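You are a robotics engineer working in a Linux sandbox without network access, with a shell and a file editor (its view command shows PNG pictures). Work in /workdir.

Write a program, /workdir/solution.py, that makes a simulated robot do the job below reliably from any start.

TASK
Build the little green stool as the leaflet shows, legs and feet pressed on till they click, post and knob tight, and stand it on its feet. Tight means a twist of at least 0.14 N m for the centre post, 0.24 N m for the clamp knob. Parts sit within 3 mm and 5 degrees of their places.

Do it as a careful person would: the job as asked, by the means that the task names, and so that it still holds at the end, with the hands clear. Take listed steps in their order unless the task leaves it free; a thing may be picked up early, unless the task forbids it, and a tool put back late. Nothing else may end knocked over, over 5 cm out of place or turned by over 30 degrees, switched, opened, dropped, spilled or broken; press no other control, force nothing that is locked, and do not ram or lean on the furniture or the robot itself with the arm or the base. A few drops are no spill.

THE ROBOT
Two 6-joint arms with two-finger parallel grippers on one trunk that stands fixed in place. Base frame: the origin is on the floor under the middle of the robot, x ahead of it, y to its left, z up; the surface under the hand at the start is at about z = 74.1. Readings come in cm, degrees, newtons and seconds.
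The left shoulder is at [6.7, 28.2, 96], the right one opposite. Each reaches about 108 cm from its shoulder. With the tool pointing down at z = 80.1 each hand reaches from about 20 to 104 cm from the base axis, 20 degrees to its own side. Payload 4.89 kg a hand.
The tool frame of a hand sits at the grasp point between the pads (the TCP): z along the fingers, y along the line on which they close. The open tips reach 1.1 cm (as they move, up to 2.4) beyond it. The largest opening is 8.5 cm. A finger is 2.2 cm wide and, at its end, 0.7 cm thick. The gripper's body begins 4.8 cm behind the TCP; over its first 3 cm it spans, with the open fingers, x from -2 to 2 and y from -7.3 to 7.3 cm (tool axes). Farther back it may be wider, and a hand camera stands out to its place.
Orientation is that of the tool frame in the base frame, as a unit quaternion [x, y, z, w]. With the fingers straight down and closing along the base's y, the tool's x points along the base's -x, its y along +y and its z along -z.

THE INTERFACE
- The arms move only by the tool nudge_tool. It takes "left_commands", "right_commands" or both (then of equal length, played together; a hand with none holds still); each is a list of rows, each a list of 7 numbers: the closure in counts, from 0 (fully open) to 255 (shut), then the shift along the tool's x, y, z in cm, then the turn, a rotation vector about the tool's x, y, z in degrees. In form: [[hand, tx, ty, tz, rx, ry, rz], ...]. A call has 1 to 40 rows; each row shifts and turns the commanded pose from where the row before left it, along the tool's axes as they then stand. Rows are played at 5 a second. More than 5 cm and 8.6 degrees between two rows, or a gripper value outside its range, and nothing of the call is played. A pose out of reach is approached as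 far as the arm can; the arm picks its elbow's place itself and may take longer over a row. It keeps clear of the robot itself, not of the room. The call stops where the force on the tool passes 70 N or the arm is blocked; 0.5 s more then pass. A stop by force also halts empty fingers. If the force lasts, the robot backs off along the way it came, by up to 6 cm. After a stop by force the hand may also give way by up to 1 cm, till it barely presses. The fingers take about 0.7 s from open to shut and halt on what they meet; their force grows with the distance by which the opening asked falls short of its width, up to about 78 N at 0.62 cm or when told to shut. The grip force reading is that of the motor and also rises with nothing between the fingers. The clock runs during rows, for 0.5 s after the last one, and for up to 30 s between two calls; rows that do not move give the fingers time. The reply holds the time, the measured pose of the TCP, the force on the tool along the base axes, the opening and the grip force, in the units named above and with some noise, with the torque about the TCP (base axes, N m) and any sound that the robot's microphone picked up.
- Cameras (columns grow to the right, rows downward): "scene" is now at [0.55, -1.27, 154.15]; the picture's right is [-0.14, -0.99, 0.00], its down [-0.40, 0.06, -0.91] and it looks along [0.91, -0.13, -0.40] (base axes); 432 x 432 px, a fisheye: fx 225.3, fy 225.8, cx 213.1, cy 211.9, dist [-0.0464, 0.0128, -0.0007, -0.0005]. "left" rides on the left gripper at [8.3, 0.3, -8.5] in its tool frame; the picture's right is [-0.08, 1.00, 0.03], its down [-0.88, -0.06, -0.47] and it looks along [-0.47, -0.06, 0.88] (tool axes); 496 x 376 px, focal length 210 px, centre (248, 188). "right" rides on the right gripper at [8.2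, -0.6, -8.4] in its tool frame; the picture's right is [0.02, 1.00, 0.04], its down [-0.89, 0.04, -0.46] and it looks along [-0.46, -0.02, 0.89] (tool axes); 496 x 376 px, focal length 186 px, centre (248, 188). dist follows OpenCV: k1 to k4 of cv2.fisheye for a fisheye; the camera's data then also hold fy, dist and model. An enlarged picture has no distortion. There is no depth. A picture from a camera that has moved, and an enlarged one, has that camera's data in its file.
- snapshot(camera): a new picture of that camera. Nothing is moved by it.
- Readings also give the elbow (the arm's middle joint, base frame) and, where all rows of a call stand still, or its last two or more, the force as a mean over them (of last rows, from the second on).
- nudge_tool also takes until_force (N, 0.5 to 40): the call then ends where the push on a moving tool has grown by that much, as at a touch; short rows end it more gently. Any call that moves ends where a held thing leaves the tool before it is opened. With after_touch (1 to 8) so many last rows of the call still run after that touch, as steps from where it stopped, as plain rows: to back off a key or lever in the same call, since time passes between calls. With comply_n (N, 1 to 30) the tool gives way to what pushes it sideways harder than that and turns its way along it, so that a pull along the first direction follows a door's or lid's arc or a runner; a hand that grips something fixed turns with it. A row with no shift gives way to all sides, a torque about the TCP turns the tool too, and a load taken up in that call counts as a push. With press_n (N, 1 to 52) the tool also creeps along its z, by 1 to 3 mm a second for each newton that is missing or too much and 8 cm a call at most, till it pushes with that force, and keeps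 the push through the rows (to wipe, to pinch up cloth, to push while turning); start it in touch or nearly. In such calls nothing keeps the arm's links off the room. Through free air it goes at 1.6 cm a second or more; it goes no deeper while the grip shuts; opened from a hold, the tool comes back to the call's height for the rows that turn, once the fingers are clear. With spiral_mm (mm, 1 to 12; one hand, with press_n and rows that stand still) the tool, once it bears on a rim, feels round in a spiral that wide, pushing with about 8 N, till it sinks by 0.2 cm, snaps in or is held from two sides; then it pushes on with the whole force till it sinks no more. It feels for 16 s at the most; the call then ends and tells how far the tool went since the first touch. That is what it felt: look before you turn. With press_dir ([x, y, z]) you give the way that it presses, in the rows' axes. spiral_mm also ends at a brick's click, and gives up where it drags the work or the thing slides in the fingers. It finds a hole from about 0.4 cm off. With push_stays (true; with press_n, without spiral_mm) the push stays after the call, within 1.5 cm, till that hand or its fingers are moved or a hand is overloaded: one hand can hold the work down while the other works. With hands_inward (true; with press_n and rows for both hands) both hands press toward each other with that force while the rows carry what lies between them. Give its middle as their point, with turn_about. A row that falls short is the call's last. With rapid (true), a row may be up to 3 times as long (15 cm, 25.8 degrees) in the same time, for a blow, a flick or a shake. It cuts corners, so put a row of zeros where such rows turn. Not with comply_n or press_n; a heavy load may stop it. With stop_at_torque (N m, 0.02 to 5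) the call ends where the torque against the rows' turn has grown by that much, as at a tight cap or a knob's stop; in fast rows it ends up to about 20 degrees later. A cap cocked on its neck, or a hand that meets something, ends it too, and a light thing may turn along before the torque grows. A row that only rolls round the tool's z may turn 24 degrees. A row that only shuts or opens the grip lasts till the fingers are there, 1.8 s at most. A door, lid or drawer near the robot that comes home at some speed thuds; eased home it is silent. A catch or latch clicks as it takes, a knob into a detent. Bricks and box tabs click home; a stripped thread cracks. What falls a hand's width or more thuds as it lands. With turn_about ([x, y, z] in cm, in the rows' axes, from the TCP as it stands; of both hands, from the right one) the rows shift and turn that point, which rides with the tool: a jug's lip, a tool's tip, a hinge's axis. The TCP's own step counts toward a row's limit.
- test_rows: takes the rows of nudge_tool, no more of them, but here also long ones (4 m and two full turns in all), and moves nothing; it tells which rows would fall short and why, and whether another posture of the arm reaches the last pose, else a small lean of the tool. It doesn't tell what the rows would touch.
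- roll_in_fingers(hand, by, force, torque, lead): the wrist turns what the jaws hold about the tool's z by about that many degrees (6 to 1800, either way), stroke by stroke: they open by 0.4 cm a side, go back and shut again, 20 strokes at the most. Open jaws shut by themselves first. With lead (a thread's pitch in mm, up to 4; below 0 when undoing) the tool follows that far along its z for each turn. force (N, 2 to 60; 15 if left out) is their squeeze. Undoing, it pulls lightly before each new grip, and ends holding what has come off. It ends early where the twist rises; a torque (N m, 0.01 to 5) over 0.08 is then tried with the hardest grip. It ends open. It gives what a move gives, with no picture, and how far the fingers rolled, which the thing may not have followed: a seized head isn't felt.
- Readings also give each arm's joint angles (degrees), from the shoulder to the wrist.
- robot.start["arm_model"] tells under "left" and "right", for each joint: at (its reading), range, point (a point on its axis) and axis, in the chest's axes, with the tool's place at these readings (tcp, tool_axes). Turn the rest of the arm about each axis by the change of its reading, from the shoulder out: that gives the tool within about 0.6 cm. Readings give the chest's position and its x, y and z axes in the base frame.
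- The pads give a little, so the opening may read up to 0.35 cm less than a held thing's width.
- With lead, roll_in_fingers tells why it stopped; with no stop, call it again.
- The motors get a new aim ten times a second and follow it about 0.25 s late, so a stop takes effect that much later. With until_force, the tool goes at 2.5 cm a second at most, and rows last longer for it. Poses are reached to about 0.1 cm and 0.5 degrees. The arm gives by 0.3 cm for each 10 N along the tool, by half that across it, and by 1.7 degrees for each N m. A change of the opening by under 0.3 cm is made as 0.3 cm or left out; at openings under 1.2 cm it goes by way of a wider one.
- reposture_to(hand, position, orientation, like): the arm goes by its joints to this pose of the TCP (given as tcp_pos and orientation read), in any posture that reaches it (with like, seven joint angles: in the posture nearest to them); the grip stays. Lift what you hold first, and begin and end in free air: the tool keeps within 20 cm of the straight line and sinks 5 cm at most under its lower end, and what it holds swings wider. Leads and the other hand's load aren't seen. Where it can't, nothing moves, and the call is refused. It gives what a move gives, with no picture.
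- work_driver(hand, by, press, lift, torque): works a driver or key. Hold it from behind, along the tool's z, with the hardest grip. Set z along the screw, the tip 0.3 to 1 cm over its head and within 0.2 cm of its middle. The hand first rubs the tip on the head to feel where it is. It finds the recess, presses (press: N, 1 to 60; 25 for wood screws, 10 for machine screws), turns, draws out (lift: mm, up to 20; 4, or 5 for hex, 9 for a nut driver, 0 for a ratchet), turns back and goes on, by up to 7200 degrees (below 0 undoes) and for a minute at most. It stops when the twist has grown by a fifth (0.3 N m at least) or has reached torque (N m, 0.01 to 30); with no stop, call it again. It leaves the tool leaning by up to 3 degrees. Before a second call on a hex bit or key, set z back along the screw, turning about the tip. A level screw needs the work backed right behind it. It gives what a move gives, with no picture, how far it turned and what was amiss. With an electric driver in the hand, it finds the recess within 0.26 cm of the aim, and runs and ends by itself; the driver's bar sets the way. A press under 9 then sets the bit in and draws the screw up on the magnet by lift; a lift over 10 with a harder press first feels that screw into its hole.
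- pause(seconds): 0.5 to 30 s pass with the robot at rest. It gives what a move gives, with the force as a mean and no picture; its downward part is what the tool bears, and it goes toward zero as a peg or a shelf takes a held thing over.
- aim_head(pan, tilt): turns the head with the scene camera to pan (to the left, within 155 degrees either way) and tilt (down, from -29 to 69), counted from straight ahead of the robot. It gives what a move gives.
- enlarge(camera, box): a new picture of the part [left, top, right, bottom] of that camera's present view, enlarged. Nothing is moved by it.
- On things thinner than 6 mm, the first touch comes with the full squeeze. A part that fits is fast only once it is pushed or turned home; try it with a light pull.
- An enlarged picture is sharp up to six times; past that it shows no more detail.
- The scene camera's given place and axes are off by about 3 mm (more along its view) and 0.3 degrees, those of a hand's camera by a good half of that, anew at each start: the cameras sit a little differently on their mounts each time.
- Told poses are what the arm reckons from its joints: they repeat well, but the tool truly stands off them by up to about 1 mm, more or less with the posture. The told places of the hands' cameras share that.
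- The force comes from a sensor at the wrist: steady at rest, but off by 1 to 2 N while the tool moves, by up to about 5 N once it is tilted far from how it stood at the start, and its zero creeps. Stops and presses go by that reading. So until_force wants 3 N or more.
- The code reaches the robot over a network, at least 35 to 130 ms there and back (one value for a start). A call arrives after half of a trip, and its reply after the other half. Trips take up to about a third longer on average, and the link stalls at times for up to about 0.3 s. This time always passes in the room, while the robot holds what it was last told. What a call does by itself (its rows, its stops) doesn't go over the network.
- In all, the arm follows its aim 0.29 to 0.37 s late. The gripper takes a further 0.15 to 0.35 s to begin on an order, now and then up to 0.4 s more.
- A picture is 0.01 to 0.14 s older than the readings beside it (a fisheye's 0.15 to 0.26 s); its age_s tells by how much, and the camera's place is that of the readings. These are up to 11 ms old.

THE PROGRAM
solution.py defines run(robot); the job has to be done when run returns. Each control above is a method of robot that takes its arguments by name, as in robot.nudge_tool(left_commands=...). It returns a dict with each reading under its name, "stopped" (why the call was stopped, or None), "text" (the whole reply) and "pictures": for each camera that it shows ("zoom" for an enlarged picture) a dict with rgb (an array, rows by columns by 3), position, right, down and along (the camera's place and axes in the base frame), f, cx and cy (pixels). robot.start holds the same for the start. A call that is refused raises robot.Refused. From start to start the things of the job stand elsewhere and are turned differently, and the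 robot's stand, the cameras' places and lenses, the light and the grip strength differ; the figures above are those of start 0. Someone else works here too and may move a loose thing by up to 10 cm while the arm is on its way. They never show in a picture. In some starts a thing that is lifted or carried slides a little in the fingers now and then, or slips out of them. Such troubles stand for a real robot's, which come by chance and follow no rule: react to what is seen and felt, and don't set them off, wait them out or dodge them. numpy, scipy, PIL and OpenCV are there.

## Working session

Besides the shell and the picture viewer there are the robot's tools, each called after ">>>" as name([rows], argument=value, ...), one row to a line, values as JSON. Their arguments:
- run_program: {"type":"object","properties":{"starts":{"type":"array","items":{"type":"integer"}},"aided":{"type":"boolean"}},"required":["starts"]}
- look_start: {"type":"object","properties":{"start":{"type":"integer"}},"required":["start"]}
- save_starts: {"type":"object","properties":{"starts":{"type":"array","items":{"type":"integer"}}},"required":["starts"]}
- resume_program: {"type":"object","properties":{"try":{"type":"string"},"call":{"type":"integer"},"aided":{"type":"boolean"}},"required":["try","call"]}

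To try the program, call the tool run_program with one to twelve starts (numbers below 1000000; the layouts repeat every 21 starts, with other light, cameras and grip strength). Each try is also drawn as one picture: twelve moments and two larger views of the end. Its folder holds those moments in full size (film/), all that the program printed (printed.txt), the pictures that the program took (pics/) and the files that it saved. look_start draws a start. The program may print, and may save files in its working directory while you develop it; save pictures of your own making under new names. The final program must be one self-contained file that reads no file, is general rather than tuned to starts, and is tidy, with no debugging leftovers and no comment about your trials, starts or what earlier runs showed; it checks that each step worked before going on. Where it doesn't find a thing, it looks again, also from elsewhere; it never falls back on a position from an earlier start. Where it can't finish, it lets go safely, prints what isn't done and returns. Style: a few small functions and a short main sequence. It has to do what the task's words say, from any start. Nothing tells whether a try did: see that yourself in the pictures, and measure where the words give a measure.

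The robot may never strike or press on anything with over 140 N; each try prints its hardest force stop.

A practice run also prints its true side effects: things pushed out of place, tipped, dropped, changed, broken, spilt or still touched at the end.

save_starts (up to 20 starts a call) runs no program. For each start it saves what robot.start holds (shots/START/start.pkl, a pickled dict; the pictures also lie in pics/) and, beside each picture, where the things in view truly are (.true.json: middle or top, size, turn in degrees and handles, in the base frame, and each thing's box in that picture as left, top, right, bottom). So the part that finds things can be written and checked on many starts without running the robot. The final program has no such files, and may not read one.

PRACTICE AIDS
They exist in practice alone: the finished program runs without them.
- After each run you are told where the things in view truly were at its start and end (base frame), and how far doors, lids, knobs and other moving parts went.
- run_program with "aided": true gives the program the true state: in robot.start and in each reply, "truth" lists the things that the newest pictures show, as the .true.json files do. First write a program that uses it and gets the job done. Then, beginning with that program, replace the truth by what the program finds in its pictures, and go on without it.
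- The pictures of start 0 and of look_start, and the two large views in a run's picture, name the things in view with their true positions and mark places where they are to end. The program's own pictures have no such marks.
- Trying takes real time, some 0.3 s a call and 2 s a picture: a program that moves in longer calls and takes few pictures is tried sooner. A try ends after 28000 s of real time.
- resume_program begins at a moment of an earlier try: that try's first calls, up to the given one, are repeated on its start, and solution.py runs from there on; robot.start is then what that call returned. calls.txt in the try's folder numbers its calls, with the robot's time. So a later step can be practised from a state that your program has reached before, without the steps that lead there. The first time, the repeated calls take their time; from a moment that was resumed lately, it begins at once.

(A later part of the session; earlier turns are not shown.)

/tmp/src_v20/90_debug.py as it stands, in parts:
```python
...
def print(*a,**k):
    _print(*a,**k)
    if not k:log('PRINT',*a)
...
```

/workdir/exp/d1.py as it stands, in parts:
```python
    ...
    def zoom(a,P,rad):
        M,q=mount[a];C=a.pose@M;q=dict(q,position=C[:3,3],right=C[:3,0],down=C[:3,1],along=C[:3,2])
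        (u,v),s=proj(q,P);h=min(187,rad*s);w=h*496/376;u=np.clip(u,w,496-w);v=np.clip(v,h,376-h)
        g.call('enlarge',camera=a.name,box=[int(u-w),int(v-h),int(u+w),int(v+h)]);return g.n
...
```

```bash
cd /workdir && cmp solution.py runs/090_start245/solution.py && echo same-file; ls runs/090_start245; sed -n '100,103p' runs/090_start245/calls.txt | cut -c1-260; python - <<'E'
import glob,cv2,numpy as np,re
ims=[]
for d in sorted(glob.glob('runs/090_start2*')):
    im=cv2.imread(d+'/film.png')
    if im is None:continue
    z=[f for f in sorted(glob.glob(d+'/pics/*zoom.png'))][-2:]
    c=cv2.resize(cv2.imread(z[0]),(320,320),interpolation=cv2.INTER_AREA)
    cv2.putText(c,d[-3:],(5,20),0,.6,(0,255,255),2);ims.append(c)
ims+=[np.zeros_like(ims[0])]*(-len(ims)%4)
cv2.imwrite('/tmp/ends.png',np.vstack([np.hstack(ims[i:i+4]) for i in range(0,len(ims),4)]))
# twist reached in each tighten step of the last logged batch
for f in sorted(glob.glob('runs/089*/log.txt')):
    out=[]
    for sec in open(f).read().split('\n== ')[1:]:
        if sec.startswith('tighten'):
            m=[(float(x[1]),'press_n' in l) for l in sec.split('\n') for x in [re.search(r'Mz(-?[\d.]+)',l)] if x]
            zero=np.median([v for v,p in m if not p])
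            out.append('%s %.2f'%(sec.split()[1],max(v for v,p in m if p)-zero))
    print(f[9:17],*out,end=' | ')
E
```

```text
same-file
calls.txt
film
film.png
pics
printed.txt
solution.py
100 172.4 s enlarge
101 174.0 s nudge_tool
102 175.6 s nudge_tool
103 176.9 s nudge_tool
start231 post 0.45 knob 0.40 | start232 post 0.29 knob 0.48 | start233 post 0.56 knob 0.53 | start234 post 0.37 knob 0.45 | start235 post 0.34 knob 0.45 | start236 post 0.29 knob 0.41 | start238 post 0.44 knob 0.46 | start240 post 0.41 knob 0.44 | start241 post 0.51 knob 0.45 | start242 post 0.35 knob 0.56 | start243 post 0.47 knob 0.44 | start244 post 0.31 knob 0.40 | 
```

View /tmp/ends.png

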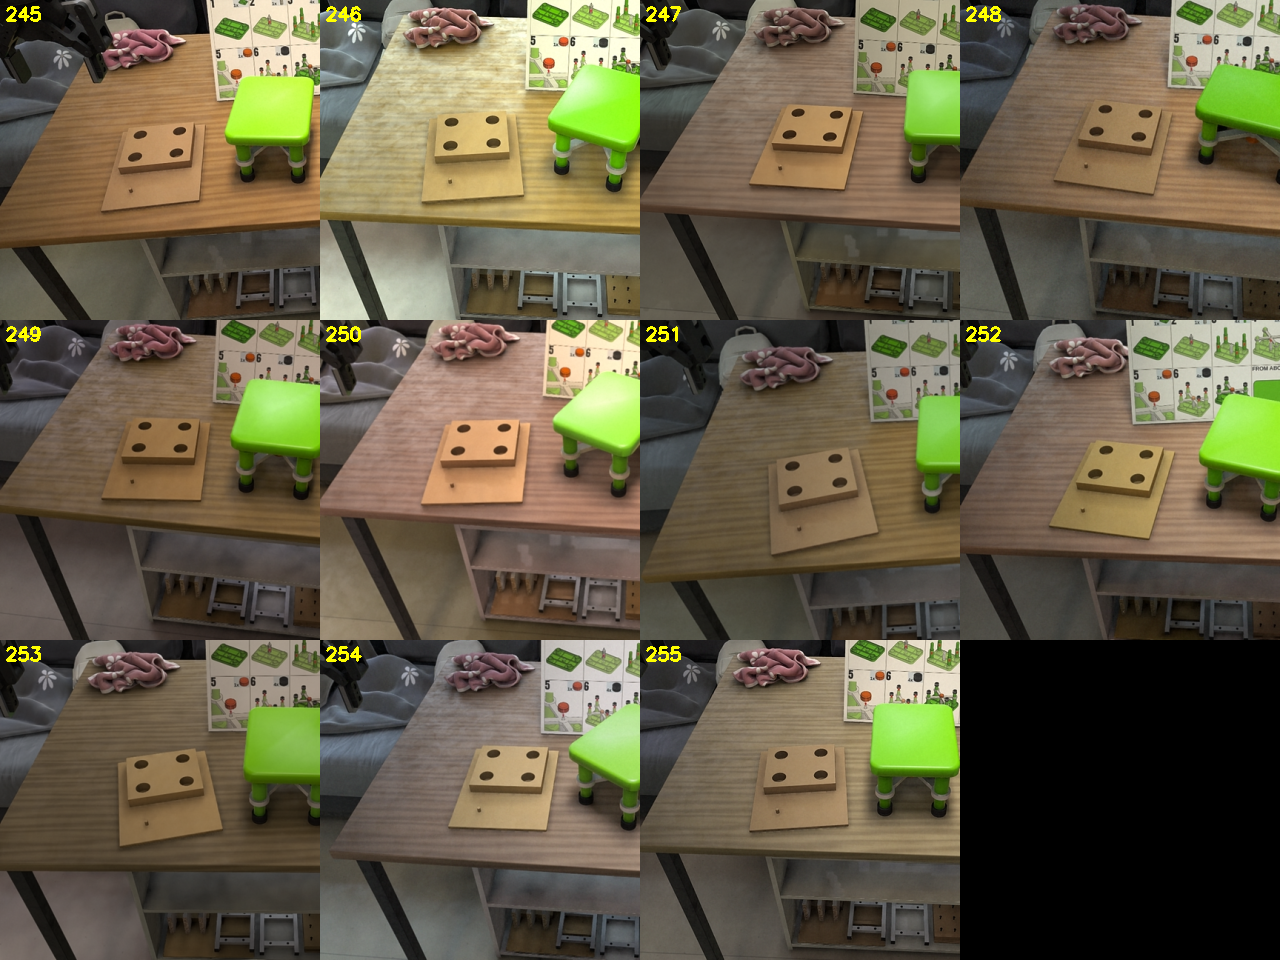

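View /workdir/runs/090_start253/film.png

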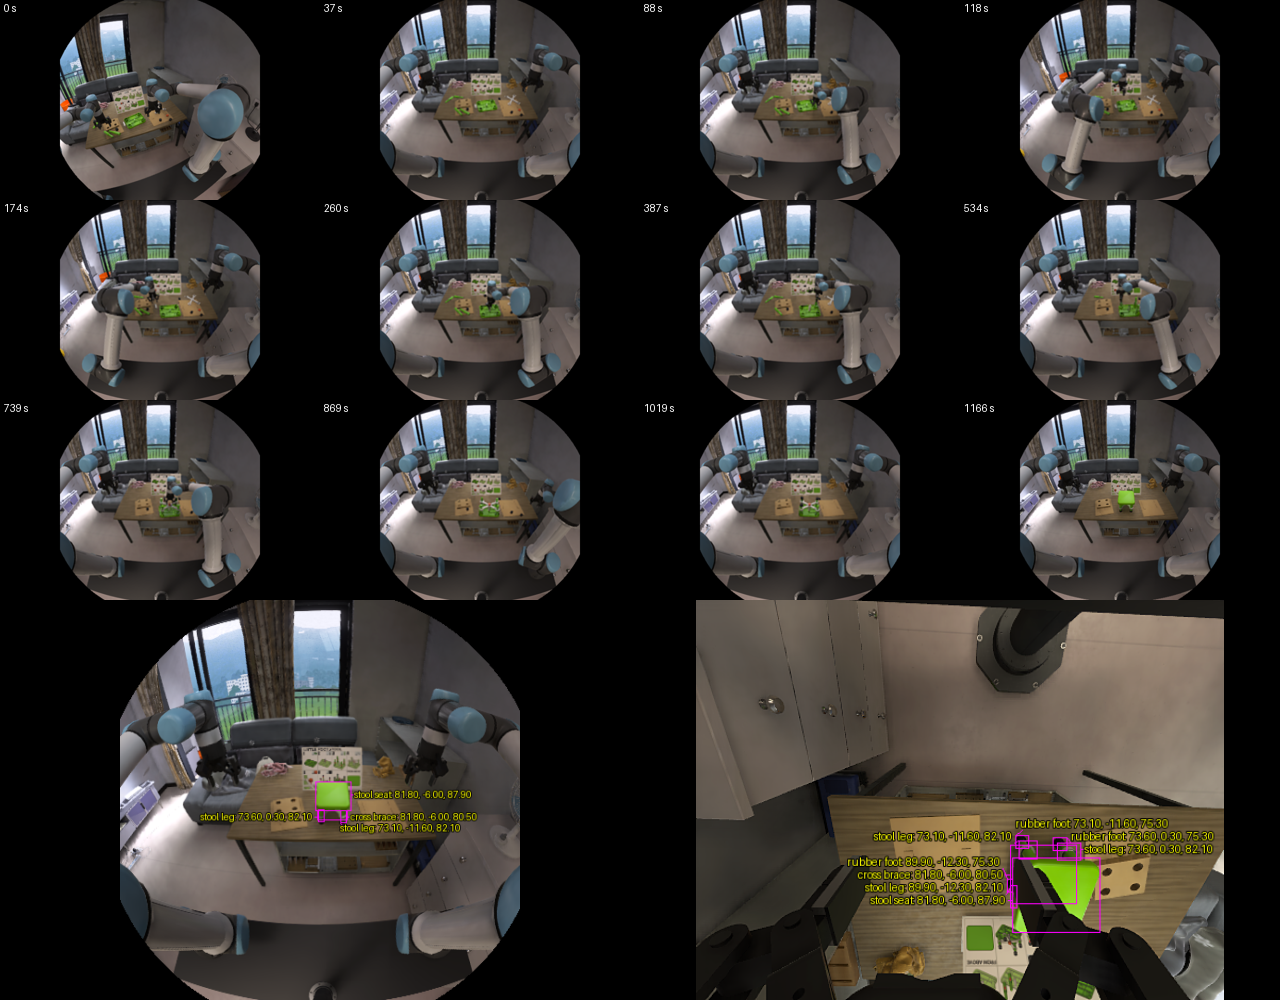

